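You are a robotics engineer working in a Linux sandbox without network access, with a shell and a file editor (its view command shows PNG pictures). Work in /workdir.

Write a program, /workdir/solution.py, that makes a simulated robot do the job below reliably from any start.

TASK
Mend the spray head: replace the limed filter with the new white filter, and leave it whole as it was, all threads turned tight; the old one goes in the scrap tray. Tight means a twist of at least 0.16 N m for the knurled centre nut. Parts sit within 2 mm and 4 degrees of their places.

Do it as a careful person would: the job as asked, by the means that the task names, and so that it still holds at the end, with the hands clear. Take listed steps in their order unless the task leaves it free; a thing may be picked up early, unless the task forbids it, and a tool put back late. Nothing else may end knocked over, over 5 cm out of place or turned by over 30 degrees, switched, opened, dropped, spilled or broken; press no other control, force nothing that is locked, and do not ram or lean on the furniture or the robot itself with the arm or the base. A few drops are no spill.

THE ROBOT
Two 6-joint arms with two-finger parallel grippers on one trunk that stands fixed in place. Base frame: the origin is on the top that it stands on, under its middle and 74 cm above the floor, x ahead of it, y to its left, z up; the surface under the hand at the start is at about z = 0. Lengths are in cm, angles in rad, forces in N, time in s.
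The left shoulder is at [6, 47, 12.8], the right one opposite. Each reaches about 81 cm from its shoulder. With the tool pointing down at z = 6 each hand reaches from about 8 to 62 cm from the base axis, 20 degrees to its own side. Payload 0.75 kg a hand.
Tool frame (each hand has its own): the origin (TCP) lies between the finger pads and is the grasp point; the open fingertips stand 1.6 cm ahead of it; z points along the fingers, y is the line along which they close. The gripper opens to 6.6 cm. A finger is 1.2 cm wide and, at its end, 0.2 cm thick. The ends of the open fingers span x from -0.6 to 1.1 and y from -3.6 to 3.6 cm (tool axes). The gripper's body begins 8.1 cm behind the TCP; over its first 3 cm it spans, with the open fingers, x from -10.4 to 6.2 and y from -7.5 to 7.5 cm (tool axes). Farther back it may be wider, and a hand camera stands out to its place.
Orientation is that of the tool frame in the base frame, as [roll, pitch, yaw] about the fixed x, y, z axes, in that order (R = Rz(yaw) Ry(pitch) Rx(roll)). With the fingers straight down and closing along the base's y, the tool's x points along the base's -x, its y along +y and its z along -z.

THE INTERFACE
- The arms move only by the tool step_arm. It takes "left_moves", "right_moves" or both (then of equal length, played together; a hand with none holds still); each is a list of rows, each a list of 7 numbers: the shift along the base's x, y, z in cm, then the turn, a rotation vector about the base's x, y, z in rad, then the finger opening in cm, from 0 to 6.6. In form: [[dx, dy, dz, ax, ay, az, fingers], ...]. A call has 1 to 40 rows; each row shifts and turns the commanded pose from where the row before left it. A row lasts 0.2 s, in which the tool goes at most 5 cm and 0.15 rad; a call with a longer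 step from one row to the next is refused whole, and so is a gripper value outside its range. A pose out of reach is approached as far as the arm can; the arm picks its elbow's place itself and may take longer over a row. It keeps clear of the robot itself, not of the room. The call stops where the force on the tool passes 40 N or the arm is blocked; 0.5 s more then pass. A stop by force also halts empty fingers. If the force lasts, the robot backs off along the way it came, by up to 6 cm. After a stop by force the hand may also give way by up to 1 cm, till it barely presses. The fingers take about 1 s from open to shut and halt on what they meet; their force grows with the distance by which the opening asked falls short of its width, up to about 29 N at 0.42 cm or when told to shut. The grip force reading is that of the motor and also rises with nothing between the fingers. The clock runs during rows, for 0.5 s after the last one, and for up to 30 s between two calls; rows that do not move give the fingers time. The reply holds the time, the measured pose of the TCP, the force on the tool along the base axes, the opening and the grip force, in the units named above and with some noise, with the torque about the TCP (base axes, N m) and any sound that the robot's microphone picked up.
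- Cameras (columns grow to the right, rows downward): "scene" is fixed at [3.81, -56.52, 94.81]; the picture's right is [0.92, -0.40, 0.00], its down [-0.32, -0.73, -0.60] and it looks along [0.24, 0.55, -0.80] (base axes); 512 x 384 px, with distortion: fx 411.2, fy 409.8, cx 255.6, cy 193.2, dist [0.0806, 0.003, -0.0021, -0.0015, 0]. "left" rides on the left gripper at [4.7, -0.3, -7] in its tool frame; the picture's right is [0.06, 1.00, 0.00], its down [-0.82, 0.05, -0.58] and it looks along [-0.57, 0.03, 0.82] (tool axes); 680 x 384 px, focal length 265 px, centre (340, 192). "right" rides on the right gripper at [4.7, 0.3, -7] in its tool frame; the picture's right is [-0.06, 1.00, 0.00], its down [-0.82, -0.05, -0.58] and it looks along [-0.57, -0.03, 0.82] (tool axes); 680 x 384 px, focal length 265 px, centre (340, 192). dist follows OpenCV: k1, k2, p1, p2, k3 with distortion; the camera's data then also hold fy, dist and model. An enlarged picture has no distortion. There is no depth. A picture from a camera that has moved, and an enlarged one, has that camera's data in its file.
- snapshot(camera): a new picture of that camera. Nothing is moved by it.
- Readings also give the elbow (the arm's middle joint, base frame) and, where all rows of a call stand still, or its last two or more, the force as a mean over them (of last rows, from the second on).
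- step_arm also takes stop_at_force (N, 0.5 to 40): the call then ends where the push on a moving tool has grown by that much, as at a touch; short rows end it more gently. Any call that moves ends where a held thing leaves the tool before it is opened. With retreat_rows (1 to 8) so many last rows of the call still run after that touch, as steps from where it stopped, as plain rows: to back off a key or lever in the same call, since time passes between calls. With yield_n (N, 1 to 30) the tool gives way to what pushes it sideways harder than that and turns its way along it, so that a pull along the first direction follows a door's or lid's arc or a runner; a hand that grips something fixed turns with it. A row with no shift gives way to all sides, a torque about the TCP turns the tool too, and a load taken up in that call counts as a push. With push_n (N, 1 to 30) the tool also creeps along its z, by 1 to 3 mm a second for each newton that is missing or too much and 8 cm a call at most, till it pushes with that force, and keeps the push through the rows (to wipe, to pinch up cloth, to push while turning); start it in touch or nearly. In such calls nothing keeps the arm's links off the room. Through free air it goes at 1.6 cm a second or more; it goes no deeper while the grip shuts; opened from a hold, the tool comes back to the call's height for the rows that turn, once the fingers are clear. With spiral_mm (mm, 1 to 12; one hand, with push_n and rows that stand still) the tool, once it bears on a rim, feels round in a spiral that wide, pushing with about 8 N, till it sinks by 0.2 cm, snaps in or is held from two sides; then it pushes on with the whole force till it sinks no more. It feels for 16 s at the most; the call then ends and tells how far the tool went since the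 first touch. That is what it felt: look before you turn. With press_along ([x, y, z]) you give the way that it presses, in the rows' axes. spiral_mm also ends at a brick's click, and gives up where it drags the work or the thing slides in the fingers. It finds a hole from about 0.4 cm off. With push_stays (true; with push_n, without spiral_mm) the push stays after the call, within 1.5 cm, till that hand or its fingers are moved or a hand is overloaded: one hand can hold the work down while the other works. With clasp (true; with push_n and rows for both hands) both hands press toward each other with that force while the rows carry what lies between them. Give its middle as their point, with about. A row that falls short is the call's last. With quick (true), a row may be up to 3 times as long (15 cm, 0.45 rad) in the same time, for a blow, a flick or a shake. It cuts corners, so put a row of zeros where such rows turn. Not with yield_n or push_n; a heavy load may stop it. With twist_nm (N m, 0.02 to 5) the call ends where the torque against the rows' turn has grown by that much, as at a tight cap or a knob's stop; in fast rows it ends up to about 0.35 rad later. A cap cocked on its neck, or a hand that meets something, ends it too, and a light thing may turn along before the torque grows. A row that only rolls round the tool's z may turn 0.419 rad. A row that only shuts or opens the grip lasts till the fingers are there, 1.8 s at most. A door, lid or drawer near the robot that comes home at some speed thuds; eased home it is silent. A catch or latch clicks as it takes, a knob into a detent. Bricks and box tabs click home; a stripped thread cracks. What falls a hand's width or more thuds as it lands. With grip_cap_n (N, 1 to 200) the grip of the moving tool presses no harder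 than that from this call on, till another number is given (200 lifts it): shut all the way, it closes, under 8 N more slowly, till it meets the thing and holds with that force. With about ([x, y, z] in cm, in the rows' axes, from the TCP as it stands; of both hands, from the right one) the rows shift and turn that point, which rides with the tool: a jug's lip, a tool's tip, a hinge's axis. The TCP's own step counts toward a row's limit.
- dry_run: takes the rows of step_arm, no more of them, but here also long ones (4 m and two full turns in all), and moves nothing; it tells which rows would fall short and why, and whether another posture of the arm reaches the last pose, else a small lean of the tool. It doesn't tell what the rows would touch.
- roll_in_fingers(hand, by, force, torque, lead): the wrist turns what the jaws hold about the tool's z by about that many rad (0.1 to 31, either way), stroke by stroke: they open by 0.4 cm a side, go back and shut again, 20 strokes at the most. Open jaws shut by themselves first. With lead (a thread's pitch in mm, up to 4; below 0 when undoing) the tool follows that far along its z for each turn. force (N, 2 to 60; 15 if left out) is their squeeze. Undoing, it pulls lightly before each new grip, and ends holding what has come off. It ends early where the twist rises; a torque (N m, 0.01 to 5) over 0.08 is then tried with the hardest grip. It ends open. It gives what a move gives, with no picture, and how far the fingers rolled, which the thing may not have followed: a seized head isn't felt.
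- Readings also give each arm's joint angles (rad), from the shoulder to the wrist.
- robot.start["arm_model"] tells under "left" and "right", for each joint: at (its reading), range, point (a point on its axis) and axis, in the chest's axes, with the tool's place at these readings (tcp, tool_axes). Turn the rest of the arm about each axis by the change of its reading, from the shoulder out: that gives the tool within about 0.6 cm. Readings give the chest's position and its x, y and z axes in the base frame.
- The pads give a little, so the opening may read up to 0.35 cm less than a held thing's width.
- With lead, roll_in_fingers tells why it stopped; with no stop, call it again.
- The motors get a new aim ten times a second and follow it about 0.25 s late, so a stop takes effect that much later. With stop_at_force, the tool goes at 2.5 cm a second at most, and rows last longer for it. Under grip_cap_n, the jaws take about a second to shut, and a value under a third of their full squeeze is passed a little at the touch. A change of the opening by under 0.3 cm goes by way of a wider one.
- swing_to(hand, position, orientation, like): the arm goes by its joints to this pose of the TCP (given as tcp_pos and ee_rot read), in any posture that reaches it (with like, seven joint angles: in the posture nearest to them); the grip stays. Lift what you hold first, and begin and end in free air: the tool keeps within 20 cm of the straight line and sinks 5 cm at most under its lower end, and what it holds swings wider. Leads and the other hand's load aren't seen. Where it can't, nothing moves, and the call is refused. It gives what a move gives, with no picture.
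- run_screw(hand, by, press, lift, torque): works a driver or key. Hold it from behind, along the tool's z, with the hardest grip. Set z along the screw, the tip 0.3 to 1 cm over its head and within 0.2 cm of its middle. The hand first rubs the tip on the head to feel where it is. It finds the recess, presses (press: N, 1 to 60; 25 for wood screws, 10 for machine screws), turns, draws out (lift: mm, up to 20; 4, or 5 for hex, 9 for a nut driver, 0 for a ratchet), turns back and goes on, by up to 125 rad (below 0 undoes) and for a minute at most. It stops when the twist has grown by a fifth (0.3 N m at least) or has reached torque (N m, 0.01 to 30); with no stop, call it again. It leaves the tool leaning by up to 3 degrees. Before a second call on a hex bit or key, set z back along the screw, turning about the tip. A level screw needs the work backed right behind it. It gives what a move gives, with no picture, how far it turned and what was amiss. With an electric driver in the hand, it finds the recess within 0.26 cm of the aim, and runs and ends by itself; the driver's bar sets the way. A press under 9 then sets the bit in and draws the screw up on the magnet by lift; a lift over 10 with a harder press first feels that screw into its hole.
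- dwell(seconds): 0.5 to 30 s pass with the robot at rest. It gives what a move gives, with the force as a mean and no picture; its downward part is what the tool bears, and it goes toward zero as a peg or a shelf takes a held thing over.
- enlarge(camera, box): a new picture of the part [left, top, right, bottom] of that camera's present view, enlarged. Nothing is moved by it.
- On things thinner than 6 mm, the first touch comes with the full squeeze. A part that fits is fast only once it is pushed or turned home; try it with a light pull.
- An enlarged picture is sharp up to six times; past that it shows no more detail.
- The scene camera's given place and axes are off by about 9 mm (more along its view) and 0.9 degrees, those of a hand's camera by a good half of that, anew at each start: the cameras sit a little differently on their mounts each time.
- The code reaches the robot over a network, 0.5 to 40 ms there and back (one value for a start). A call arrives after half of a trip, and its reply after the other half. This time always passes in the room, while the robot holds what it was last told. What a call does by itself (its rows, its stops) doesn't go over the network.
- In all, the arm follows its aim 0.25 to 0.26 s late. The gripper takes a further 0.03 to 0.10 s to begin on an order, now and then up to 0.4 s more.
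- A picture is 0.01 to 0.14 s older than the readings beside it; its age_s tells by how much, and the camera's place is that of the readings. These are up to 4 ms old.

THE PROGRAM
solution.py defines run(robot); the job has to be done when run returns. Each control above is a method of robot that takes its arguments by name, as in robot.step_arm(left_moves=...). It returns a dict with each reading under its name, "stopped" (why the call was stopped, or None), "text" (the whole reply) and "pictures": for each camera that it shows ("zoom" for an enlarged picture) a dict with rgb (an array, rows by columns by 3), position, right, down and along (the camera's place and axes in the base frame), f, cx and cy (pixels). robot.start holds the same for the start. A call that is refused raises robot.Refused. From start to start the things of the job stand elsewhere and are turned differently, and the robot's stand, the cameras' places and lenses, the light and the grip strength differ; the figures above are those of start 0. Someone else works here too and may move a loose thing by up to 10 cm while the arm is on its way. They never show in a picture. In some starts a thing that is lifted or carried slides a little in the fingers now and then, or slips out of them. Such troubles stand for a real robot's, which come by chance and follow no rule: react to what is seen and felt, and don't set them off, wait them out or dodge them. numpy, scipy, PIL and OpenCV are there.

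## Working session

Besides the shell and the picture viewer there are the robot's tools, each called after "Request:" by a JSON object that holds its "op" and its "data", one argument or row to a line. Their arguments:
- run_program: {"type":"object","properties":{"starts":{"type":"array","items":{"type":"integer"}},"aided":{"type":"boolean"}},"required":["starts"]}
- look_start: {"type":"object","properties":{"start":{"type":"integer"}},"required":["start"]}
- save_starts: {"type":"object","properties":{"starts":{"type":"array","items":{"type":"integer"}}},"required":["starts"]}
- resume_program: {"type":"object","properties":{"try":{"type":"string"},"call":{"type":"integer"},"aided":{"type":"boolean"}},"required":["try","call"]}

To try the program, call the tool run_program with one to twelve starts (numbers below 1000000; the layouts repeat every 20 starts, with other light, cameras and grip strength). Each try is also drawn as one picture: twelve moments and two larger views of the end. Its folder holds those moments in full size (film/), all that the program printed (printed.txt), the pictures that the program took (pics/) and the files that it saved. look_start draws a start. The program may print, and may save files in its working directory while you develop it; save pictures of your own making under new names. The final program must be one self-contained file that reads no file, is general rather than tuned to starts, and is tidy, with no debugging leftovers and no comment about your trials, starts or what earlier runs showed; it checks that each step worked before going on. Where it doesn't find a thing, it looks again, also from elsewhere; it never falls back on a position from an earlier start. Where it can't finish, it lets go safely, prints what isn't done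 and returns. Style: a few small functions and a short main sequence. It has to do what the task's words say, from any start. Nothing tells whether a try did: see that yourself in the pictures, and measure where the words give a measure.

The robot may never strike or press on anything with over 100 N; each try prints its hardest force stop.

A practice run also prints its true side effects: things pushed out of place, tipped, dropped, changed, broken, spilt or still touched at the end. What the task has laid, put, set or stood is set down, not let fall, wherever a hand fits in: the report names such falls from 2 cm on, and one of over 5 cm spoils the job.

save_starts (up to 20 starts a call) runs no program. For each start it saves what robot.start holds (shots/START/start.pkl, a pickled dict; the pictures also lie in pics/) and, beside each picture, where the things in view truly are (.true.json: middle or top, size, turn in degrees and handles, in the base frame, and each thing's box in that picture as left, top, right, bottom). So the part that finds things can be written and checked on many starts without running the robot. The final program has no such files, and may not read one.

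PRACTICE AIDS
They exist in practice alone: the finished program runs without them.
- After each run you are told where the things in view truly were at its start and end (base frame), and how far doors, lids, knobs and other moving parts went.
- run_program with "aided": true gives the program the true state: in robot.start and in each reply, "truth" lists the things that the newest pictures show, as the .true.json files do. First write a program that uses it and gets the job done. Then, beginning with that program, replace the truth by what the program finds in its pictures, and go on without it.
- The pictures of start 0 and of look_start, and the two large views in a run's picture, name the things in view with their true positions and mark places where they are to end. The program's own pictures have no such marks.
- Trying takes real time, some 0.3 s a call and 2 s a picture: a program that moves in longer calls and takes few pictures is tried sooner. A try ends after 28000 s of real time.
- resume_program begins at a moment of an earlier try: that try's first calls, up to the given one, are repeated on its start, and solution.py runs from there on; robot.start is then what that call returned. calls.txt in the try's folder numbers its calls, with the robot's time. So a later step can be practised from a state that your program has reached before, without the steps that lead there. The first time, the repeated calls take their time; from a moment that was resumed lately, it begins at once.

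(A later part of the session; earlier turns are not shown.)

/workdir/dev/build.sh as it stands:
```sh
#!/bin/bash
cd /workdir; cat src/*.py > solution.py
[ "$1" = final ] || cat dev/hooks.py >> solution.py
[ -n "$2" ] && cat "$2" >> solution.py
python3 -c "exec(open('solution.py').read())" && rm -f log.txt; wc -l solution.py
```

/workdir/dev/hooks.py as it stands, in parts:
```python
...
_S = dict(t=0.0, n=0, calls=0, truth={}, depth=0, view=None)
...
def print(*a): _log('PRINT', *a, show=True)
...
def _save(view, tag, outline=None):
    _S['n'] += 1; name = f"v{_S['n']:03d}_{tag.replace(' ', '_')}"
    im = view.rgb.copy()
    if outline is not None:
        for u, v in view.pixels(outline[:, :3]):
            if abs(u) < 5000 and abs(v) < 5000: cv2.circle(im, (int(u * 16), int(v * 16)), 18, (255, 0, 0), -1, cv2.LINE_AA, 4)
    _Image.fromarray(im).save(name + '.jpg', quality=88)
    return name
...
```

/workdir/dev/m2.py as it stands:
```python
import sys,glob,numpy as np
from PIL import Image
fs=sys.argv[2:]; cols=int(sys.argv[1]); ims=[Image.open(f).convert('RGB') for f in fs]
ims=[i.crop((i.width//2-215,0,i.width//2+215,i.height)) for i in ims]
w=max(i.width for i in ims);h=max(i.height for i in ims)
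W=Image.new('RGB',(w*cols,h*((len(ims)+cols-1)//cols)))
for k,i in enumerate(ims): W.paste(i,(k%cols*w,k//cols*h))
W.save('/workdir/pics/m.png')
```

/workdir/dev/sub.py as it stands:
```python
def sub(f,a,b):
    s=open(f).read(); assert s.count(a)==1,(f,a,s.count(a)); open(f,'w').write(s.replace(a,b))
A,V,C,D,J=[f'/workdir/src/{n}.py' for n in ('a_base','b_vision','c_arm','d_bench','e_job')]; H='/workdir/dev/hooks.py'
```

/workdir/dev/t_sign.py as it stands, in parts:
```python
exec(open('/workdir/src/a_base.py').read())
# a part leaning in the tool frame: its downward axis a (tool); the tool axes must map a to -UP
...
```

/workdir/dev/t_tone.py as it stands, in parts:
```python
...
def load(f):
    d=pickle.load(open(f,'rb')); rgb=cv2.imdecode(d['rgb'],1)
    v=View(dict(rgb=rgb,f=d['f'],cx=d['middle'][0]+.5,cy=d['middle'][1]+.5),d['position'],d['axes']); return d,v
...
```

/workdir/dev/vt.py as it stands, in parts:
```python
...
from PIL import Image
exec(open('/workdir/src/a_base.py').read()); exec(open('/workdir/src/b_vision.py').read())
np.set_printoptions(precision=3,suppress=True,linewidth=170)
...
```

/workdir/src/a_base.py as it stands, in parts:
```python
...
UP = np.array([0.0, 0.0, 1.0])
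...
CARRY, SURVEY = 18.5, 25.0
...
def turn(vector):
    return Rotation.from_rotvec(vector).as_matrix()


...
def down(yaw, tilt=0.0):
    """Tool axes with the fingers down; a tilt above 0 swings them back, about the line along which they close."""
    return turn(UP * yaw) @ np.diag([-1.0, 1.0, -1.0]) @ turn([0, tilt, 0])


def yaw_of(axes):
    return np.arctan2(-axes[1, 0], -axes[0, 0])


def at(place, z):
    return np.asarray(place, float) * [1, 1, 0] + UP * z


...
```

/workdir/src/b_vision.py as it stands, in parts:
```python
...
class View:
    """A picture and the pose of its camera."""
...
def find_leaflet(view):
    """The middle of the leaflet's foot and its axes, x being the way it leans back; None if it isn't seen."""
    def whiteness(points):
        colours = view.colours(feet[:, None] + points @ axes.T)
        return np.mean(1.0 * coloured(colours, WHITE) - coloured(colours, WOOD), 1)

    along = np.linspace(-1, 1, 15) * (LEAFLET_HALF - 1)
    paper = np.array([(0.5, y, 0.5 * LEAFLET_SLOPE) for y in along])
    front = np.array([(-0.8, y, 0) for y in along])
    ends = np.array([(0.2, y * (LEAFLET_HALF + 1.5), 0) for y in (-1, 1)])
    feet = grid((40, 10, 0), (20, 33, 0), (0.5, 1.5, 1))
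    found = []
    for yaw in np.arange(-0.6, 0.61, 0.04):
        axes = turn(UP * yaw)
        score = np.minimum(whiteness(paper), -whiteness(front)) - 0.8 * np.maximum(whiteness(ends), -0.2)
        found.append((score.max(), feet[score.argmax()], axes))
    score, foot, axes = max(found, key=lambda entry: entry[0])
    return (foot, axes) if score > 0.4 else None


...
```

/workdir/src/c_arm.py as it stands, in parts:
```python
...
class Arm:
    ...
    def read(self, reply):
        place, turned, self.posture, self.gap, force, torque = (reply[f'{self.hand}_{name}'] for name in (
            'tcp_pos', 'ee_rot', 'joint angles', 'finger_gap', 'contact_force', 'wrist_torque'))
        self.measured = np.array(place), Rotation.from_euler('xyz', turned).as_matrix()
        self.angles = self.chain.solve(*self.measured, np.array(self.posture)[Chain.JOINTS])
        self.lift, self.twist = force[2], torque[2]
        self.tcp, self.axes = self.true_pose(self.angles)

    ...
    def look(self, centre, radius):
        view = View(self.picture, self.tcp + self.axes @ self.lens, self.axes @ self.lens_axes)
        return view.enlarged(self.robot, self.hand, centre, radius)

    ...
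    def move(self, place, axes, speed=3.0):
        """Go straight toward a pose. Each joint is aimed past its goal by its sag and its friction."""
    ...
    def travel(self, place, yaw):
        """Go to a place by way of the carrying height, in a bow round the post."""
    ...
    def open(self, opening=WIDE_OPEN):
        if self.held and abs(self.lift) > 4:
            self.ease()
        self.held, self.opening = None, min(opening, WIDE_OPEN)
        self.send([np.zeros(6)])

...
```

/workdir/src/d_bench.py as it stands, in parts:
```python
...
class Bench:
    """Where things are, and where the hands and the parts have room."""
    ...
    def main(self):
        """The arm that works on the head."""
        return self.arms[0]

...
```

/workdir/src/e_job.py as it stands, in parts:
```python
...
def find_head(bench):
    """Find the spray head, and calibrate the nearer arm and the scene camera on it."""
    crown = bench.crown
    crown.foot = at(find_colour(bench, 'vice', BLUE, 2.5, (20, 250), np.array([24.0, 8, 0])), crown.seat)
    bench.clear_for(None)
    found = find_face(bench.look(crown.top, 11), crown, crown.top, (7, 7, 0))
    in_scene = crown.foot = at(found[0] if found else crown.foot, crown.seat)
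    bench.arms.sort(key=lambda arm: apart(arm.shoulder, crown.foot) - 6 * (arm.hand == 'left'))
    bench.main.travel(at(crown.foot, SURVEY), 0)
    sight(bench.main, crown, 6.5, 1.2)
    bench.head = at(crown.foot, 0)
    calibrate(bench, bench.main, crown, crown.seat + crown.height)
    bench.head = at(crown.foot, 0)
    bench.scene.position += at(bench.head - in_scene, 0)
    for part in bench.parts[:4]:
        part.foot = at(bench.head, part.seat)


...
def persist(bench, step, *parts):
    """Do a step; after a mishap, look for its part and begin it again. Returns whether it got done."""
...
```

View /workdir/runs/034_start201/film.png

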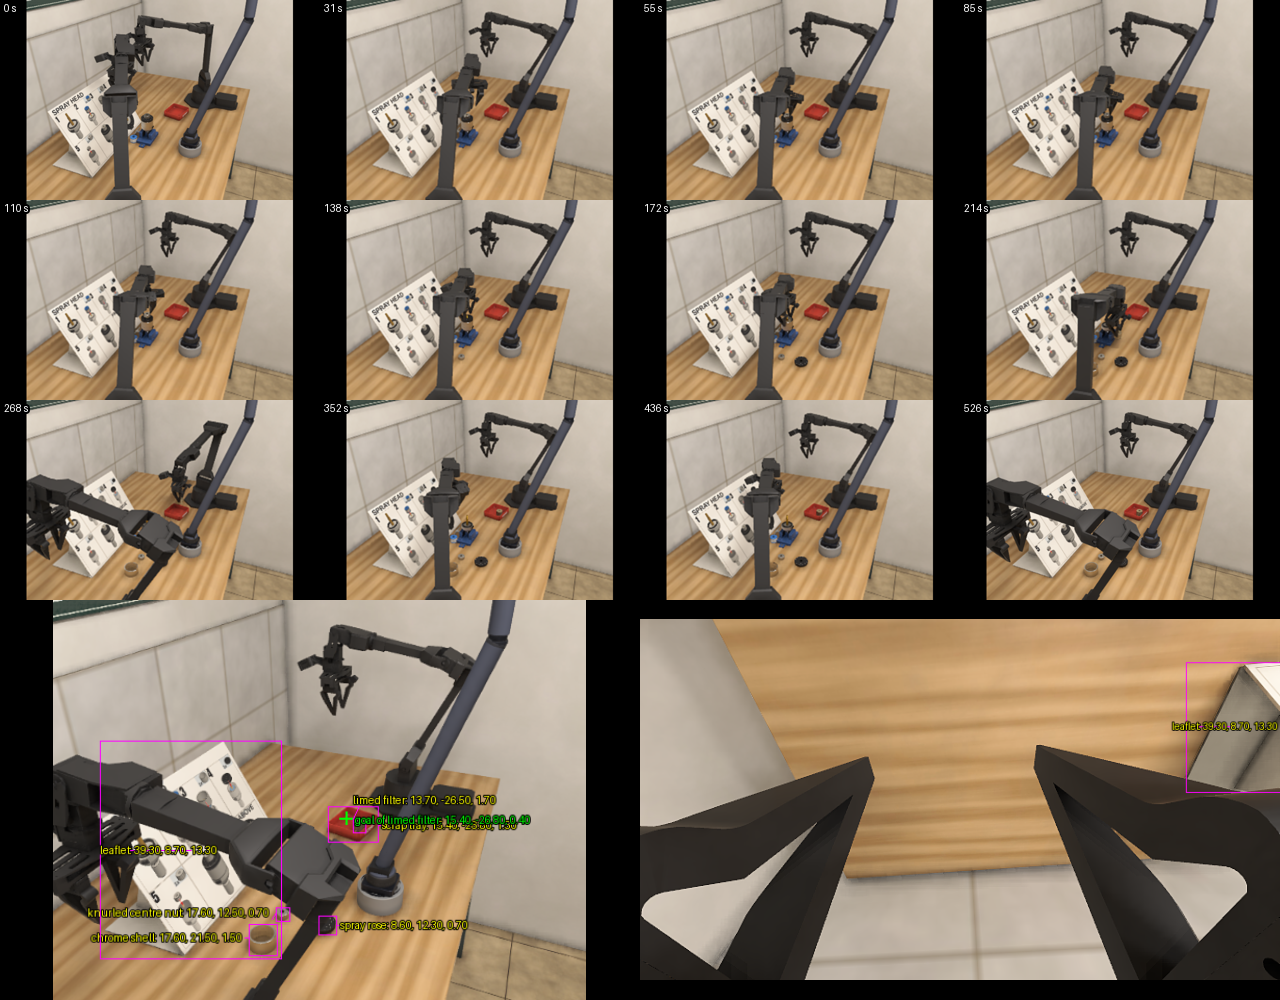

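```bash
cd /workdir && head -36 runs/034_start201/log.txt | cut -c1-230; ls runs/034_start201/pics | head; head -40 runs/034_start206/log.txt | cut -c1-200
```

```text
   1.5 #2   > survey
   4.9 #3     move left [27.99 47.01 27.  ]  err [0.18 0.   0.03] rot [ 0.1 -0.1 -0.2] Fz 3.1 gap 6.61
   4.9 #4     find_lens left True [ 3.59 -0.08 -6.4 ] share 1.00
   7.3 #5     move right [ 27.99 -46.99  27.  ]  err [0.09 0.19 0.01] rot [-0.2 -0.1  0.1] Fz 3.5 gap 6.6
   7.3 #6     find_lens right True [ 4.74  0.56 -7.44] share 1.00
   7.3 #8     patch v001_patch [] None
   7.3 #9     patch v002_patch [] None
  11.0 #10    move left [22.  6. 25.]  err [-0.03  0.17 -0.03] rot [ 0.  -0.2  0. ] Fz -3.6 gap 6.61
  11.0 #11    patch v003_patch [array([21.33,  2.13,  0.  ])] None
  14.4 #12    move left [27.99 47.01 27.  ]  err [-0.08 -0.14 -0.3 ] rot [-0.3  0.  -0.2] Fz -2.2 gap 6.61
  14.4 #13    face v004_spray_head None share 0.21 lean None off guess None err None tilt None cpu 1.0
  19.1 #14    move left [21.33  2.13 25.  ]  err [ 0.2   0.06 -0.08] rot [-0.  -0.2  0. ] Fz -4.9 gap 6.61
  19.1 #15    face v005_spray_head [19.59 -0.87 14.07] share 0.56 lean [3.6 1.9] off guess [-1.75 -2.99  0.87] err None tilt None cpu 1.5
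  19.1 #15    > calibrate left spray head 13.200000000000001
  21.6 #16      move left [19.59 -0.87 24.  ]  err [ 0.16 -0.    0.04] rot [0.1 0.2 0.2] Fz -5.3 gap 6.61
  21.6 #17      face v006_spray_head [19.77 -0.83 13.94] share 0.85 lean [5.4 1.7] off guess [ 0.18  0.04 -0.13] err None tilt None cpu 1.2
  21.6 #17      face v007_screw [18.8  -7.58  0.8 ] share 0.79 lean [-0.3  0.6] off guess [-0.97 -0.56  0.  ] err None tilt None cpu 0.6
  21.6 #17      face v008_screw [18.75  5.05  0.8 ] share 0.96 lean [-0.1  0. ] off guess [-1.02 -0.31  0.  ] err None tilt None cpu 0.5
  26.1 #18      move left [19.77 -0.83 20.  ]  err [-0.09 -0.18 -0.13] rot [ 0.1  0.  -0.4] Fz 2.4 gap 6.61
  26.1 #19      face v009_spray_head [20.   -0.83 14.17] share 0.75 lean [5.8 4. ] off guess [ 0.23 -0.01  0.23] err None tilt None cpu 0.9
  30.6 #20      move left [20.   -0.83 20.  ]  err [-0.01  0.05  0.03] rot [-0.  -0.1  0.5] Fz 2.5 gap 6.61
  30.6 #21      face v010_spray_head [20.09 -0.64 13.85] share 0.81 lean [6.1 1.4] off guess [ 0.1   0.2  -0.32] err None tilt None cpu 1.0
  33.8 #22      move left [20.09 -0.64 17.5 ]  err [ 0.01 -0.04  0.11] rot [-0.1 -0.2 -0.1] Fz 3.1 gap 6.61
  33.8 #23      face v011_spray_head [20.23 -0.62 13.79] share 0.84 lean [5.9 2.6] off guess [ 0.14  0.02 -0.05] err None tilt None cpu 0.8
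  33.8 #23      face v012_screw [19.4  -7.46  0.8 ] share 0.62 lean [-0.4  0.7] off guess [-0.82 -0.65  0.  ] err None tilt None cpu 0.5
  33.8 #23      face v013_screw [19.03  5.22  0.8 ] share 0.92 lean [-0.1 -0.3] off guess [-1.19 -0.36  0.  ] err None tilt None cpu 0.5
  33.8 #23      calibrate left [20.67 -0.55  0.  ] n 8 offsets [ 1.99  0.81 -0.45 -5.15  0.47  0.37] rise -0.19 lens [ 3.65 -0.05 -6.37]
  33.8 #23    find_leaflet (array([25.5,  8.5,  0. ]), array([ 1.  , -0.08,  0.  ]))
  33.8 #23    patch v014_patch [array([ 11.89, -26.32,   0.  ])] None
  33.8 #23    face v015_new_filter None share None lean None off guess None err None tilt None cpu 0.4
  33.8 #23    > locate new filter
  37.8 #24      move left [20.67 -0.55 18.5 ]  err [ 0.14  0.07 -0.01] rot [ 0.1 -0.5  0.1] Fz -2.7 gap 6.61
  37.8 #25      face v016_new_filter None share None lean None off guess None err None tilt None cpu 0.0
  38.8 #26      move left [20.67 -0.55 18.5 ]  err [-0.02 -0.05  0.18] rot [-0.5  0.4  0.1] Fz -3.6 gap 6.61
  38.8 #27      face v017_new_filter [25.76  3.55  2.5 ] share 0.62 lean [-0.4 -0.4] off guess [ 3.76  3.55 -0.  ] err None tilt None cpu 0.5
  40.5 #28      move left [25.76  3.55 18.5 ]  err [-0.09 -0.08 -0.09] rot [ 0.2  0.3 -0. ] Fz 2.0 gap 6.61
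000_left.json
000_left.png
000_right.json
000_right.png
000_scene.json
000_scene.png
004_zoom.json
004_zoom.png
007_zoom.json
007_zoom.png
   1.6 #2   > survey
   2.9 #3     move left [28.01 46.99 27.  ]  err [ 0.16 -0.05 -0.07] rot [ 0.3  0.2 -0.2] Fz 3.5 gap 6.61
   2.9 #4     find_lens left True [ 4.77 -0.67 -7.1 ] share 1.00
   4.2 #5     move right [ 28.01 -47.01  27.  ]  err [0.22 0.03 0.26] rot [0.1 0.3 0.1] Fz 2.8 gap 6.58
   4.2 #6     find_lens right True [ 4.64  0.31 -6.31] share 1.00
   4.2 #8     patch v001_patch [array([29.44, 20.43,  0.  ])] None
   4.2 #9     face v002_spray_head [30.69 18.96 13.2 ] share 0.47 lean [-3.3  1. ] off guess [ 1.26 -1.47  0.  ] err None tilt None cpu 0.9
   8.2 #10    move left [30.69 18.96 25.  ]  err [0.03 0.19 0.11] rot [-0.4 -0.3  0.2] Fz -2.9 gap 6.61
   8.2 #11    face v003_spray_head None share 0.26 lean None off guess None err None tilt None cpu 0.9
   8.2 #11    face ANY v004_spray_head None share 0.38 lean None off guess None err None tilt None cpu 1.6
   8.2 #11    ! survey the spray head is not where it was
   8.2 #11  PRINT Trouble: the spray head is not where it was.
   8.2 #11  > let_go
  11.4 #12    open left 7.1 -> None tcp [30.74 18.96 25.18] tilt [ 0.3 -0.4] Fz -2.6 Tz -0.01 gap 6.61 q6 0.85
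  12.9 #14    open right 7.1 -> None tcp [ 28.08 -46.98  27.08] tilt [-0.3  0.1] Fz 1.6 Tz 0.01 gap 6.58 q6 -0.00
  13.7 #15  > survey
  16.2 #16    move left [28.01 46.99 27.  ]  err [-0.13 -0.16  0.09] rot [-0.   0.3 -0.1] Fz 1.9 gap 6.61
  16.2 #17    find_lens left True [ 4.77 -0.67 -7.1 ] share 1.00
  17.3 #18    move right [ 28.01 -47.01  27.  ]  err [-0.    0.   -0.12] rot [0.1 0.1 0.2] Fz 3.4 gap 6.58
  17.3 #19    find_lens right True [ 4.64  0.31 -6.31] share 1.00
  17.3 #21    patch v005_patch [array([29.44, 20.43,  0.  ])] None
  17.3 #22    face v006_spray_head None share 0.45 lean None off guess None err None tilt None cpu 0.8
  20.8 #23    move left [29.44 20.43 25.  ]  err [-0.09  0.16  0.14] rot [0.2 0.1 0.1] Fz -2.6 gap 6.61
  20.8 #24    face v007_spray_head [25.62 18.99 13.7 ] share 0.6 lean [2.9 0.8] off guess [-3.82 -1.44  0.5 ] err None tilt None cpu 1.3
  20.8 #24    > calibrate left spray head 13.200000000000001
  23.1 #25      move left [25.62 18.99 24.  ]  err [ 0.28 -0.21 -0.04] rot [-0.2 -0.1 -0.2] Fz 2.9 gap 6.61
  23.1 #26      face v008_spray_head [25.57 18.95 13.65] share 0.81 lean [2.5 0.7] off guess [-0.05 -0.04 -0.05] err None tilt None cpu 0.9
  23.1 #26      face v009_screw [25.38 12.57  0.8 ] share 0.88 lean [-0.5  0.6] off guess [-0.19 -0.2   0.  ] err None tilt None cpu 0.6
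  23.1 #26      face v010_screw [25.37 25.05  0.8 ] share 0.96 lean [-0.5 -0.2] off guess [-0.2  -0.09  0.  ] err None tilt None cpu 0.6
  27.4 #27      move left [25.57 18.95 20.  ]  err [-0.06 -0.04  0.06] rot [-0.4 -0.3 -0.4] Fz 1.1 gap 6.61
  27.4 #28      face v011_spray_head [25.62 19.02 13.52] share 0.82 lean [1.7 2.2] off guess [ 0.04  0.07 -0.13] err None tilt None cpu 0.9
  32.1 #29      move left [25.62 19.02 20.  ]  err [-0.01 -0.06  0.09] rot [0.1 0.  0.4] Fz -1.7 gap 6.61
  32.1 #30      face v012_spray_head [25.62 18.99 13.54] share 0.87 lean [ 1.9 -0.9] off guess [ 0.   -0.03  0.03] err None tilt None cpu 0.6
  34.9 #31      move left [25.62 18.99 17.5 ]  err [0.08 0.09 0.1 ] rot [-0.1 -0.   0. ] Fz 2.2 gap 6.61
  34.9 #32      face v013_spray_head [25.65 19.02 13.48] share 0.82 lean [2.4 0.8] off guess [ 0.04  0.03 -0.06] err None tilt None cpu 1.0
  34.9 #32      face v014_screw [25.53 12.63  0.8 ] share 0.9 lean [-0.5  0.8] off guess [-0.12 -0.2   0.  ] err None tilt None cpu 0.7
  34.9 #32      face v015_screw [25.44 25.11  0.8 ] share 0.9 lean [-0.7 -0.7] off guess [-0.22 -0.11  0.  ] err None tilt None cpu 0.6
  34.9 #32      calibrate left [25.79 19.06  0.  ] n 8 offsets [ 0.75 -0.04  0.02 -1.36 -0.12  0.72] rise -0.29 lens [ 4.74 -0.67 -7.11]
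  34.9 #32    find_leaflet (array([44., 25.,  0.]), array([1.  , 0.08, 0.  ]))
  34.9 #32    patch v016_patch [array([20.33, -9.93,  0.  ])] None
```

```bash
cd /workdir && python3 dev/m2.py 2 runs/034_start201/v014_patch.jpg runs/034_start201/v004*.jpg runs/034_start206/v016_patch.jpg runs/034_start206/v002*.jpg runs/034_start206/v003*.jpg runs/034_start206/v004*.jpg; grep -h find_leaflet runs/0{31,32,34}_*/log.txt | cut -c1-120; ls dev; ls shots | tr '\n' ' '
```

```text
  26.0 #19    find_leaflet (array([33.,  4.,  0.]), array([1., 0., 0.]))
  22.2 #19    find_leaflet (array([45., 16.,  0.]), array([1.  , 0.04, 0.  ]))
  42.8 #33    find_leaflet (array([30. , 17.5,  0. ]), array([ 0.95, -0.31,  0.  ]))
  22.9 #19    find_leaflet (array([32. , 20.5,  0. ]), array([1.  , 0.08, 0.  ]))
  22.9 #19    find_leaflet (array([30.5, 25. ,  0. ]), array([ 0.99, -0.12,  0.  ]))
  25.1 #19    find_leaflet (array([43.5, 19. ,  0. ]), array([ 1.  , -0.04,  0.  ]))
  21.8 #19    find_leaflet (array([45.5,  8.5,  0. ]), array([1.  , 0.04, 0.  ]))
  26.3 #19    find_leaflet (array([32.,  4.,  0.]), array([1., 0., 0.]))
  23.1 #19    find_leaflet (array([50. , 20.5,  0. ]), array([1.  , 0.08, 0.  ]))
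  34.5 #23    find_leaflet (array([26. , 11.5,  0. ]), array([ 1.  , -0.08,  0.  ]))
  28.0 #19    find_leaflet (array([38., -2.,  0.]), array([ 0.98, -0.2 ,  0.  ]))
  28.7 #19    find_leaflet (array([31.5,  2.5,  0. ]), array([1., 0., 0.]))
  23.4 #19    find_leaflet (array([45., 16.,  0.]), array([1.  , 0.04, 0.  ]))
  24.7 #19    find_leaflet (array([35.5, -5. ,  0. ]), array([ 0.99, -0.16,  0.  ]))
  22.4 #19    find_leaflet (array([47.5, 26.5,  0. ]), array([1.  , 0.08, 0.  ]))
  27.2 #19    find_leaflet (array([26. , 11.5,  0. ]), array([ 0.94, -0.35,  0.  ]))
  27.5 #19    find_leaflet (array([44.5,  5.5,  0. ]), array([ 0.99, -0.12,  0.  ]))
  27.6 #19    find_leaflet (array([38. ,  5.5,  0. ]), array([ 1.  , -0.08,  0.  ]))
  33.8 #23    find_leaflet (array([25.5,  8.5,  0. ]), array([ 1.  , -0.08,  0.  ]))
  27.6 #19    find_leaflet (array([31.5,  2.5,  0. ]), array([1., 0., 0.]))
  34.9 #32    find_leaflet (array([44., 25.,  0.]), array([1.  , 0.08, 0.  ]))
  24.6 #19    find_leaflet (array([27. , 11.5,  0. ]), array([ 0.94, -0.35,  0.  ]))
ba.py
build.sh
cal.pkl
e1.py
e10.py
e11.py
e12.py
e13.py
e2.py
e3.py
e4.py
e5.py
e6.py
e7.py
e8.py
e9.py
hooks.py
last_dev.py
lay.py
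lib0.py
lib1.py
m2.py
mont.py
pnp.py
sub.py
t_blue.py
t_cal.py
t_col.py
t_err.py
t_fing.py
t_fric.py
t_grip.py
t_hand.py
t_hyst.py
t_lying.py
t_neutral.py
t_nut.py
t_patch.py
t_rad.py
t_rad2.py
t_s2.py
t_scene.py
t_sign.py
t_spin.py
t_tone.py
t_tone2.py
t_vice.py
vt.py
x1.py
x_drop.py
x_tip.py
0 1 10 11 12 13 14 15 16 17 18 19 2 20 21 22 23 24 25 26 27 28 29 3 30 31 32 33 34 35 36 37 38 39 4 5 6 7 8 9 
```

View /workdir/pics/m.png

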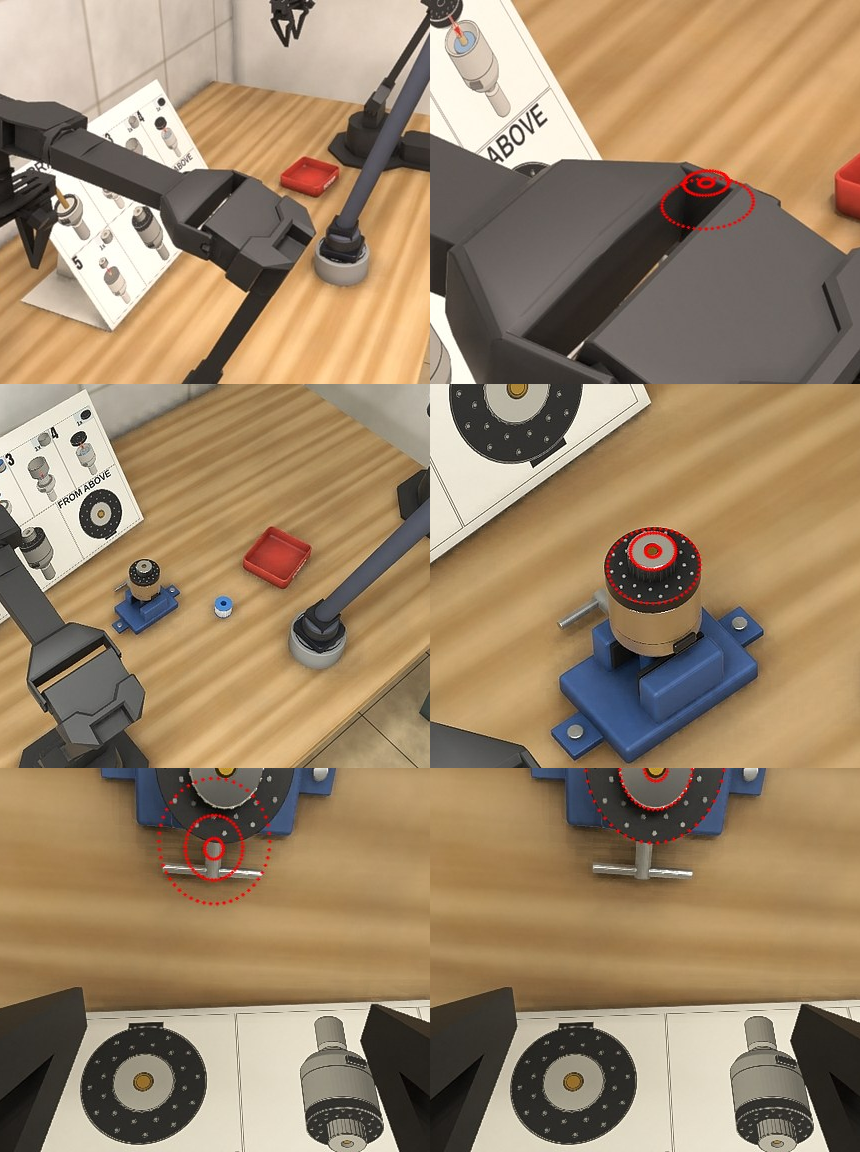

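```bash
cd /workdir && cat > dev/x_leaf.py <<'EOF'

def _survey_only(robot):
    bench = Bench(robot)
    persist(bench, survey)
    arm = bench.main
    out = dict(head=bench.head, truth=dict(_S['seen']), views=[], scene=bench.leaflet)
    for z, back in ((25, 0), (25, 5), (18.5, 0)):
        arm.move(at(bench.head, z) - [back, 0, 0], down(0))
        v = arm.look(bench.head, 100); _save(v, 'wide')
        out['views'].append(dict(rgb=v.rgb, position=v.position, axes=v.axes, f=v.f, middle=v.middle))
    out['truth'] = dict(_S['seen'])
    _pickle.dump(out, open('leaf.pk', 'wb'))
_run = _survey_only
EOF
python3 - <<'EOF'
exec(open('dev/sub.py').read())
sub(J, "bench.main.travel(at(crown.foot, SURVEY), 0)", "bench.main.travel(at(crown.foot, SURVEY) - [3, 0, 0], 0)")
EOF
dev/build.sh dev dev/x_leaf.py
python3 - <<'EOF'
import re,glob,collections
import numpy as np
v=[]
for f in glob.glob('/workdir/runs/03[124]_*/log.txt'):
    for l in open(f):
        m=re.search(r'move \w+ \[(.*?)\] (\S*) +err.*Fz (\S+)',l)
        if m and m[2] not in('0.4','0.3','0.7') and float(m[3])>8.5: v.append((float(m[3]),f[14:26],l[:7],m[1],m[2]))
for x in sorted(v):
    if '034_start201' not in x[1]: print(x)
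EOF
```

```text
1347 solution.py
(8.6, '031_start123', ' 384.2 ', '15.5   6.67  6.6 ', '2.5')
(9.4, '031_start135', ' 530.2 ', '24.39 -3.28  1.59', '2.5')
(9.6, '031_start123', ' 437.2 ', '15.51  6.65  6.6 ', '2.5')
(9.8, '031_start123', ' 300.2 ', '15.51  6.63  6.6 ', '2.5')
(10.0, '031_start123', ' 302.4 ', '15.51  6.63  6.6 ', '2.5')
(10.0, '031_start123', ' 461.2 ', '15.61  6.56  7.1 ', '2.5')
(10.4, '031_start123', ' 295.8 ', '15.63  6.56  7.1 ', '2.5')
(10.4, '031_start123', ' 437.9 ', '15.51  6.65  6.6 ', '2.5')
(11.0, '031_start123', ' 298.8 ', '15.51  6.63  6.6 ', '2.5')
(11.3, '031_start123', ' 301.7 ', '15.51  6.63  6.6 ', '2.5')
(11.3, '031_start123', ' 357.5 ', '15.52  6.66  6.6 ', '2.5')
(11.6, '031_start123', ' 299.5 ', '15.51  6.63  6.6 ', '2.5')
(12.6, '031_start123', ' 323.0 ', '15.59  6.59  7.1 ', '2.5')
(14.3, '031_start123', ' 358.3 ', '15.52  6.66  6.6 ', '2.5')
(14.7, '031_start123', ' 385.0 ', '15.5   6.67  6.6 ', '2.5')
(15.2, '031_start123', ' 385.7 ', '15.5   6.67  6.6 ', '2.5')
(16.5, '031_start123', ' 301.0 ', '15.51  6.63  6.6 ', '2.5')
```

Request:
{"op": "run_program", "data": {
  "starts": [201,206,207,41,42,43,44,45,48,49,50,52],
  "aided": true
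}}

```text
start 201: the program ran to its end; ended at 50 s after 40 calls; force stops 0; side effects: none; picture: runs/035_start201/film.png
truly, at the start (base frame, cm): white filter middle [26.0, 3.1, 1.3], turned -175.0 degrees; chrome shell middle [20.8, -1.0, 9.3], turned -90.0 degrees; spray rose middle [20.8, -1.0, 11.1], turned -90.0 degrees; knurled centre nut middle [20.8, -1.0, 12.5], turned -90.0 degrees; scrap tray top [15.4, -26.9, 0.4], turned -101.0 degrees; leaflet middle [39.3, 8.7, 13.3], turned -91.0 degrees; scrap tray middle [15.4, -26.9, 1.5], turned -101.0 degrees
truly, at the end (base frame, cm): white filter middle [26.0, 3.1, 1.3], turned -175.0 degrees; chrome shell middle [20.8, -1.0, 9.3], turned -90.0 degrees; spray rose middle [20.8, -1.0, 11.1], turned -90.0 degrees; knurled centre nut middle [20.8, -1.0, 12.5], turned -90.0 degrees; scrap tray top [15.4, -26.9, 0.4], turned -101.0 degrees; leaflet middle [39.3, 8.7, 13.3], turned -91.0 degrees; scrap tray middle [15.4, -26.9, 1.5], turned -101.0 degrees
  49.7 #40  END cpu 11

start 206: the program ran to its end; ended at 26 s after 25 calls; force stops 0; side effects: none; picture: runs/035_start206/film.png
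truly, at the start (base frame, cm): white filter middle [16.3, 8.1, 1.3], turned 126.0 degrees; chrome shell middle [25.8, 19.0, 9.3], turned -90.0 degrees; spray rose middle [25.8, 19.0, 11.1], turned -90.0 degrees; knurled centre nut middle [25.8, 19.0, 12.5], turned -90.0 degrees; scrap tray top [18.4, -8.0, 0.4], turned -75.0 degrees; leaflet middle [51.3, 27.7, 13.3], turned -84.0 degrees
truly, at the end (base frame, cm): white filter middle [16.3, 8.1, 1.3], turned 126.0 degrees; chrome shell middle [25.8, 19.0, 9.3], turned -90.0 degrees; spray rose middle [25.8, 19.0, 11.1], turned -90.0 degrees; knurled centre nut middle [25.8, 19.0, 12.5], turned -90.0 degrees; scrap tray top [18.4, -8.0, 0.4], turned -75.0 degrees; leaflet middle [51.3, 27.7, 13.3], turned -84.0 degrees; scrap tray middle [18.4, -8.0, 1.5], turned -75.0 degrees
  26.1 #25  END cpu 8

start 207: the program ran to its end; ended at 30 s after 25 calls; force stops 0; side effects: none; picture: runs/035_start207/film.png
truly, at the start (base frame, cm): white filter middle [3.3, -12.5, 1.3], turned -73.0 degrees; chrome shell middle [15.8, 14.0, 9.3], turned -90.0 degrees; spray rose middle [15.8, 14.0, 11.1], turned -90.0 degrees; knurled centre nut middle [15.8, 14.0, 12.5], turned -90.0 degrees; scrap tray top [19.4, -17.0, 0.4], turned -86.0 degrees; leaflet middle [38.7, 15.3, 13.3], turned -107.0 degrees; scrap tray middle [19.4, -17.0, 1.5], turned -86.0 degrees
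truly, at the end (base frame, cm): white filter middle [3.3, -12.5, 1.3], turned -73.0 degrees; chrome shell middle [15.8, 14.0, 9.3], turned -90.0 degrees; spray rose middle [15.8, 14.0, 11.1], turned -90.0 degrees; knurled centre nut middle [15.8, 14.0, 12.5], turned -90.0 degrees; scrap tray top [19.4, -17.0, 0.4], turned -86.0 degrees; leaflet middle [38.7, 15.3, 13.3], turned -107.0 degrees; scrap tray middle [19.4, -17.0, 1.5], turned -86.0 degrees
  30.2 #25  END cpu 8

start 41: the program ran to its end; ended at 28 s after 25 calls; force stops 0; side effects: none; picture: runs/035_start41/film.png
truly, at the start (base frame, cm): white filter middle [26.0, 3.2, 1.3], turned -175.0 degrees; chrome shell middle [20.8, -1.0, 9.3], turned -90.0 degrees; spray rose middle [20.8, -1.0, 11.1], turned -90.0 degrees; knurled centre nut middle [20.8, -1.0, 12.5], turned -90.0 degrees; scrap tray top [15.4, -26.9, 0.4], turned -101.0 degrees; descaler carton middle [51.8, 56.0, 3.0], turned -85.0 degrees; scrap tray middle [15.4, -26.9, 1.5], turned -101.0 degrees; leaflet middle [39.3, 8.7, 13.3], turned -91.0 degrees
truly, at the end (base frame, cm): white filter middle [26.0, 3.2, 1.3], turned -175.0 degrees; chrome shell middle [20.8, -1.0, 9.3], turned -90.0 degrees; spray rose middle [20.8, -1.0, 11.1], turned -90.0 degrees; knurled centre nut middle [20.8, -1.0, 12.5], turned -90.0 degrees; scrap tray top [15.4, -26.9, 0.4], turned -101.0 degrees; leaflet middle [39.3, 8.7, 13.3], turned -91.0 degrees; scrap tray middle [15.4, -26.9, 1.5], turned -101.0 degrees
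  28.2 #25  END cpu 9

start 42: the program ran to its end; ended at 30 s after 25 calls; force stops 0; side effects: none; picture: runs/035_start42/film.png
truly, at the start (base frame, cm): white filter middle [22.2, -10.2, 1.3], turned 72.0 degrees; chrome shell middle [20.8, 4.0, 9.3], turned -90.0 degrees; spray rose middle [20.8, 4.0, 11.1], turned -90.0 degrees; knurled centre nut middle [20.8, 4.0, 12.5], turned -90.0 degrees; scrap tray top [8.2, -14.7, 0.4], turned 114.0 degrees; leaflet middle [48.0, -2.1, 13.3], turned -100.0 degrees; scrap tray middle [8.2, -14.7, 1.5], turned 114.0 degrees
truly, at the end (base frame, cm): white filter middle [22.2, -10.2, 1.3], turned 72.0 degrees; chrome shell middle [20.8, 4.0, 9.3], turned -90.0 degrees; spray rose middle [20.8, 4.0, 11.1], turned -90.0 degrees; knurled centre nut middle [20.8, 4.0, 12.5], turned -90.0 degrees; scrap tray top [8.2, -14.7, 0.4], turned 114.0 degrees; scrap tray middle [8.2, -14.7, 1.5], turned 114.0 degrees; leaflet middle [48.0, -2.1, 13.3], turned -100.0 degrees
  30.0 #25  END cpu 8

start 43: the program ran to its end; ended at 31 s after 25 calls; force stops 0; side effects: none; picture: runs/035_start43/film.png
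truly, at the start (base frame, cm): white filter middle [11.1, 3.9, 1.3], turned -155.0 degrees; chrome shell middle [20.8, 4.0, 9.3], turned -90.0 degrees; spray rose middle [20.8, 4.0, 11.1], turned -90.0 degrees; knurled centre nut middle [20.8, 4.0, 12.5], turned -90.0 degrees; scrap tray top [21.1, -19.4, 0.4], turned 19.0 degrees; leaflet middle [41.6, 3.9, 13.3], turned -90.0 degrees; scrap tray middle [21.1, -19.4, 1.5], turned 19.0 degrees
truly, at the end (base frame, cm): white filter middle [11.1, 3.9, 1.3], turned -155.0 degrees; chrome shell middle [20.8, 4.0, 9.3], turned -90.0 degrees; spray rose middle [20.8, 4.0, 11.1], turned -90.0 degrees; knurled centre nut middle [20.8, 4.0, 12.5], turned -90.0 degrees; scrap tray top [21.1, -19.4, 0.4], turned 19.0 degrees; leaflet middle [41.6, 3.9, 13.3], turned -90.0 degrees; scrap tray middle [21.1, -19.4, 1.5], turned 19.0 degrees
  31.2 #25  END cpu 8

start 44: the program ran to its end; ended at 27 s after 25 calls; force stops 0; side effects: none; picture: runs/035_start44/film.png
truly, at the start (base frame, cm): white filter middle [9.2, 7.6, 1.3], turned 3.0 degrees; chrome shell middle [30.8, 14.0, 9.3], turned -90.0 degrees; spray rose middle [30.8, 14.0, 11.1], turned -90.0 degrees; knurled centre nut middle [30.8, 14.0, 12.5], turned -90.0 degrees; scrap tray top [31.4, 0.7, 0.4], turned -78.0 degrees; leaflet middle [55.1, 17.3, 13.3], turned -87.0 degrees; scrap tray middle [31.4, 0.7, 1.5], turned -78.0 degrees
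truly, at the end (base frame, cm): white filter middle [9.2, 7.6, 1.3], turned 3.0 degrees; chrome shell middle [30.8, 14.0, 9.3], turned -90.0 degrees; spray rose middle [30.8, 14.0, 11.1], turned -90.0 degrees; knurled centre nut middle [30.8, 14.0, 12.5], turned -90.0 degrees; scrap tray top [31.4, 0.7, 0.4], turned -78.0 degrees; scrap tray middle [31.4, 0.7, 1.5], turned -78.0 degrees; leaflet middle [55.1, 17.3, 13.3], turned -87.0 degrees
  27.0 #25  END cpu 8

start 45: the program ran to its end; ended at 28 s after 25 calls; force stops 0; side effects: none; picture: runs/035_start45/film.png
truly, at the start (base frame, cm): white filter middle [23.0, -16.5, 1.3], turned 166.0 degrees; chrome shell middle [20.8, 4.0, 9.3], turned -90.0 degrees; spray rose middle [20.8, 4.0, 11.1], turned -90.0 degrees; knurled centre nut middle [20.8, 4.0, 12.5], turned -90.0 degrees; scrap tray top [18.1, -28.9, 0.4], turned -88.0 degrees; leaflet middle [44.1, -8.4, 13.3], turned -98.0 degrees; scrap tray middle [18.1, -28.9, 1.5], turned -88.0 degrees; descaler carton middle [51.8, 61.0, 3.0], turned -85.0 degrees
truly, at the end (base frame, cm): white filter middle [23.0, -16.5, 1.3], turned 166.0 degrees; chrome shell middle [20.8, 4.0, 9.3], turned -90.0 degrees; spray rose middle [20.8, 4.0, 11.1], turned -90.0 degrees; knurled centre nut middle [20.8, 4.0, 12.5], turned -90.0 degrees; scrap tray top [18.1, -28.9, 0.4], turned -88.0 degrees; leaflet middle [44.1, -8.4, 13.3], turned -98.0 degrees; scrap tray middle [18.1, -28.9, 1.5], turned -88.0 degrees
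  28.3 #25  END cpu 8

start 48: the program ran to its end; ended at 31 s after 25 calls; force stops 0; side effects: none; picture: runs/035_start48/film.png
truly, at the start (base frame, cm): white filter middle [33.8, 17.1, 1.3], turned -125.0 degrees; chrome shell middle [30.8, 4.0, 9.3], turned -90.0 degrees; spray rose middle [30.8, 4.0, 11.1], turned -90.0 degrees; knurled centre nut middle [30.8, 4.0, 12.5], turned -90.0 degrees; scrap tray top [26.9, -19.3, 0.4], turned -112.0 degrees; scrap tray middle [26.9, -19.3, 1.5], turned -112.0 degrees; leaflet middle [53.7, 3.1, 13.3], turned -95.0 degrees
truly, at the end (base frame, cm): white filter middle [33.8, 17.1, 1.3], turned -125.0 degrees; chrome shell middle [30.8, 4.0, 9.3], turned -90.0 degrees; spray rose middle [30.8, 4.0, 11.1], turned -90.0 degrees; knurled centre nut middle [30.8, 4.0, 12.5], turned -90.0 degrees; scrap tray top [26.9, -19.3, 0.4], turned -112.0 degrees; leaflet middle [53.7, 3.1, 13.3], turned -95.0 degrees; scrap tray middle [26.9, -19.3, 1.5], turned -112.0 degrees
  30.6 #25  END cpu 8

start 49: the program ran to its end; ended at 30 s after 25 calls; force stops 0; side effects: none; picture: runs/035_start49/film.png
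truly, at the start (base frame, cm): white filter middle [17.6, 1.1, 1.3], turned 15.0 degrees; chrome shell middle [20.8, 9.0, 9.3], turned -90.0 degrees; spray rose middle [20.8, 9.0, 11.1], turned -90.0 degrees; knurled centre nut middle [20.8, 9.0, 12.5], turned -90.0 degrees; scrap tray top [18.1, -9.8, 0.4], turned 163.0 degrees; leaflet middle [47.9, 5.3, 13.3], turned -94.0 degrees; scrap tray middle [18.1, -9.8, 1.5], turned 163.0 degrees
truly, at the end (base frame, cm): white filter middle [17.6, 1.1, 1.3], turned 15.0 degrees; chrome shell middle [20.8, 9.0, 9.3], turned -90.0 degrees; spray rose middle [20.8, 9.0, 11.1], turned -90.0 degrees; knurled centre nut middle [20.8, 9.0, 12.5], turned -90.0 degrees; scrap tray top [18.1, -9.8, 0.4], turned 163.0 degrees; scrap tray middle [18.1, -9.8, 1.5], turned 163.0 degrees; leaflet middle [47.9, 5.3, 13.3], turned -94.0 degrees
  30.3 #25  END cpu 8

start 50: the program ran to its end; ended at 27 s after 25 calls; force stops 0; side effects: none; picture: runs/035_start50/film.png
truly, at the start (base frame, cm): white filter middle [32.9, 21.6, 1.3], turned -18.0 degrees; chrome shell middle [20.8, 14.0, 9.3], turned -90.0 degrees; spray rose middle [20.8, 14.0, 11.1], turned -90.0 degrees; knurled centre nut middle [20.8, 14.0, 12.5], turned -90.0 degrees; scrap tray top [20.9, -7.1, 0.4], turned -82.0 degrees; leaflet middle [50.0, 21.9, 13.3], turned -90.0 degrees
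truly, at the end (base frame, cm): white filter middle [32.9, 21.6, 1.3], turned -18.0 degrees; chrome shell middle [20.8, 14.0, 9.3], turned -90.0 degrees; spray rose middle [20.8, 14.0, 11.1], turned -90.0 degrees; knurled centre nut middle [20.8, 14.0, 12.5], turned -90.0 degrees; scrap tray top [20.9, -7.1, 0.4], turned -82.0 degrees; scrap tray middle [20.9, -7.1, 1.5], turned -82.0 degrees; leaflet middle [50.0, 21.9, 13.3], turned -90.0 degrees
  26.8 #25  END cpu 8

start 52: the program ran to its end; ended at 31 s after 25 calls; force stops 0; side effects: none; picture: runs/035_start52/film.png
truly, at the start (base frame, cm): white filter middle [24.2, -5.1, 1.3], turned -24.0 degrees; chrome shell middle [20.8, 9.0, 9.3], turned -90.0 degrees; spray rose middle [20.8, 9.0, 11.1], turned -90.0 degrees; knurled centre nut middle [20.8, 9.0, 12.5], turned -90.0 degrees; scrap tray top [12.9, -13.7, 0.4], turned -111.0 degrees; leaflet middle [48.5, 12.0, 13.3], turned -80.0 degrees; scrap tray middle [12.9, -13.7, 1.5], turned -111.0 degrees
truly, at the end (base frame, cm): white filter middle [24.2, -5.1, 1.3], turned -24.0 degrees; chrome shell middle [20.8, 9.0, 9.3], turned -90.0 degrees; spray rose middle [20.8, 9.0, 11.1], turned -90.0 degrees; knurled centre nut middle [20.8, 9.0, 12.5], turned -90.0 degrees; scrap tray top [12.9, -13.7, 0.4], turned -111.0 degrees; leaflet middle [48.5, 12.0, 13.3], turned -80.0 degrees; scrap tray middle [12.9, -13.7, 1.5], turned -111.0 degrees
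  30.8 #25  END cpu 8
```

```bash
cd /workdir && cat > dev/t_leaf.py <<'EOF'
import glob,pickle,sys
exec(open('src/a_base.py').read()+open('src/b_vision.py').read().replace("return (foot, axes) if score > 0.4 else None","return foot, axes, score"))
for f in sorted(glob.glob(sys.argv[1]+'/leaf.pk')):
    o=pickle.load(open(f,'rb')); t=o['truth']['leaflet']
    yaw=np.radians(t['yaw']+90); ax=turn(UP*yaw); foot=at(t['centre'],0)-6.8*ax[:,0]
    def err(r): 
        d=(r[0]-foot)@ax; return '(%5.1f %5.1f %5.1f°%s)'%(d[0],d[1],np.degrees(yaw_of(-r[1])-yaw),' %.2f'%r[2] if len(r)>2 else '')
    s=[err(o['scene']) if o['scene'] else 'None']
    for v in o['views']:
        view=View(dict(rgb=v['rgb'],f=v['f'],cx=v['middle'][0]+.5,cy=v['middle'][1]+.5),v['position'],v['axes'])
        s.append(err(find_leaflet(view)))
    print(f[9:-8].ljust(9),*s)
EOF
python3 dev/t_leaf.py 'runs/035_*'; python3 dev/m2.py 3 runs/035_start{201,207,45,50}/v*wide.jpg
```

```text
start201  ( -7.0  -0.4  -3.6°) ( -3.5  -0.4   1.0° 0.96) ( -3.7  13.1   3.3° 0.49) ( -2.8 -10.9  -3.6° 0.69)
start206  ( -0.7  -1.9  -1.4°) ( -2.9   1.3  -1.4° 0.83) ( -3.1  -0.2   3.2° 0.89) ( -3.9   1.4   0.9° 0.76)
start207  ( -3.3  -7.1  -3.6°) ( -3.2  -3.9  -1.3° 0.96) ( -3.2  -2.3  -3.6° 0.89) ( -2.5   4.2  -3.6° 0.83)
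start41   ( -2.5  -0.4   1.0°) ( -3.0   1.1  -1.3° 1.09) ( -3.4  -3.4  -8.2° 0.43) ( -3.0   1.1  -1.3° 0.76)
start42   ( -3.1  -1.6  -1.5°) ( -3.8  -0.2  -1.5° 0.89) ( -3.8  -0.2  -3.8° 0.96) ( -3.8  -0.2  -3.8° 0.89)
start43   ( -2.8   1.6  -2.3°) ( -3.3   0.1   0.0° 0.89) ( -3.3  -7.4  -2.3° 0.76) ( -2.3   4.6  -4.6° 0.63)
start44   ( -3.3   0.7  -0.7°) ( -3.8  -9.8  -3.0° 0.76) ( -3.0   5.2  -3.0° 0.83) ( -4.0   5.3   1.6° 0.76)
start45   ( -2.5   0.6  -1.2°) ( -2.5   0.6  -1.2° 0.89) ( -2.7   2.1  -3.5° 0.76) ( -2.5   0.6  -1.2° 0.76)
start48   ( -3.4   0.0  -1.9°) ( -3.2  -3.0  -1.9° 0.89) ( -3.5  -4.5  -1.9° 0.83) ( -2.3  -1.4   0.4° 0.76)
start49   ( -3.0  -2.0  -0.6°) ( -3.3  -5.0  -0.6° 0.76) ( -3.6  -0.5  -2.9° 0.89) ( -3.1   7.0  -2.9° 0.83)
start50   ( -2.7  -1.4   0.0°) ( -2.7   0.1   0.0° 0.89) ( -2.7   0.1  -2.3° 0.96) ( -3.2   1.6   0.0° 0.89)
start52   ( -3.9  -0.1  -0.8°) ( -4.1   7.5  -3.1° 0.89) ( -4.6   4.5  -3.1° 1.03) ( -4.1   1.4  -3.1° 0.89)
```

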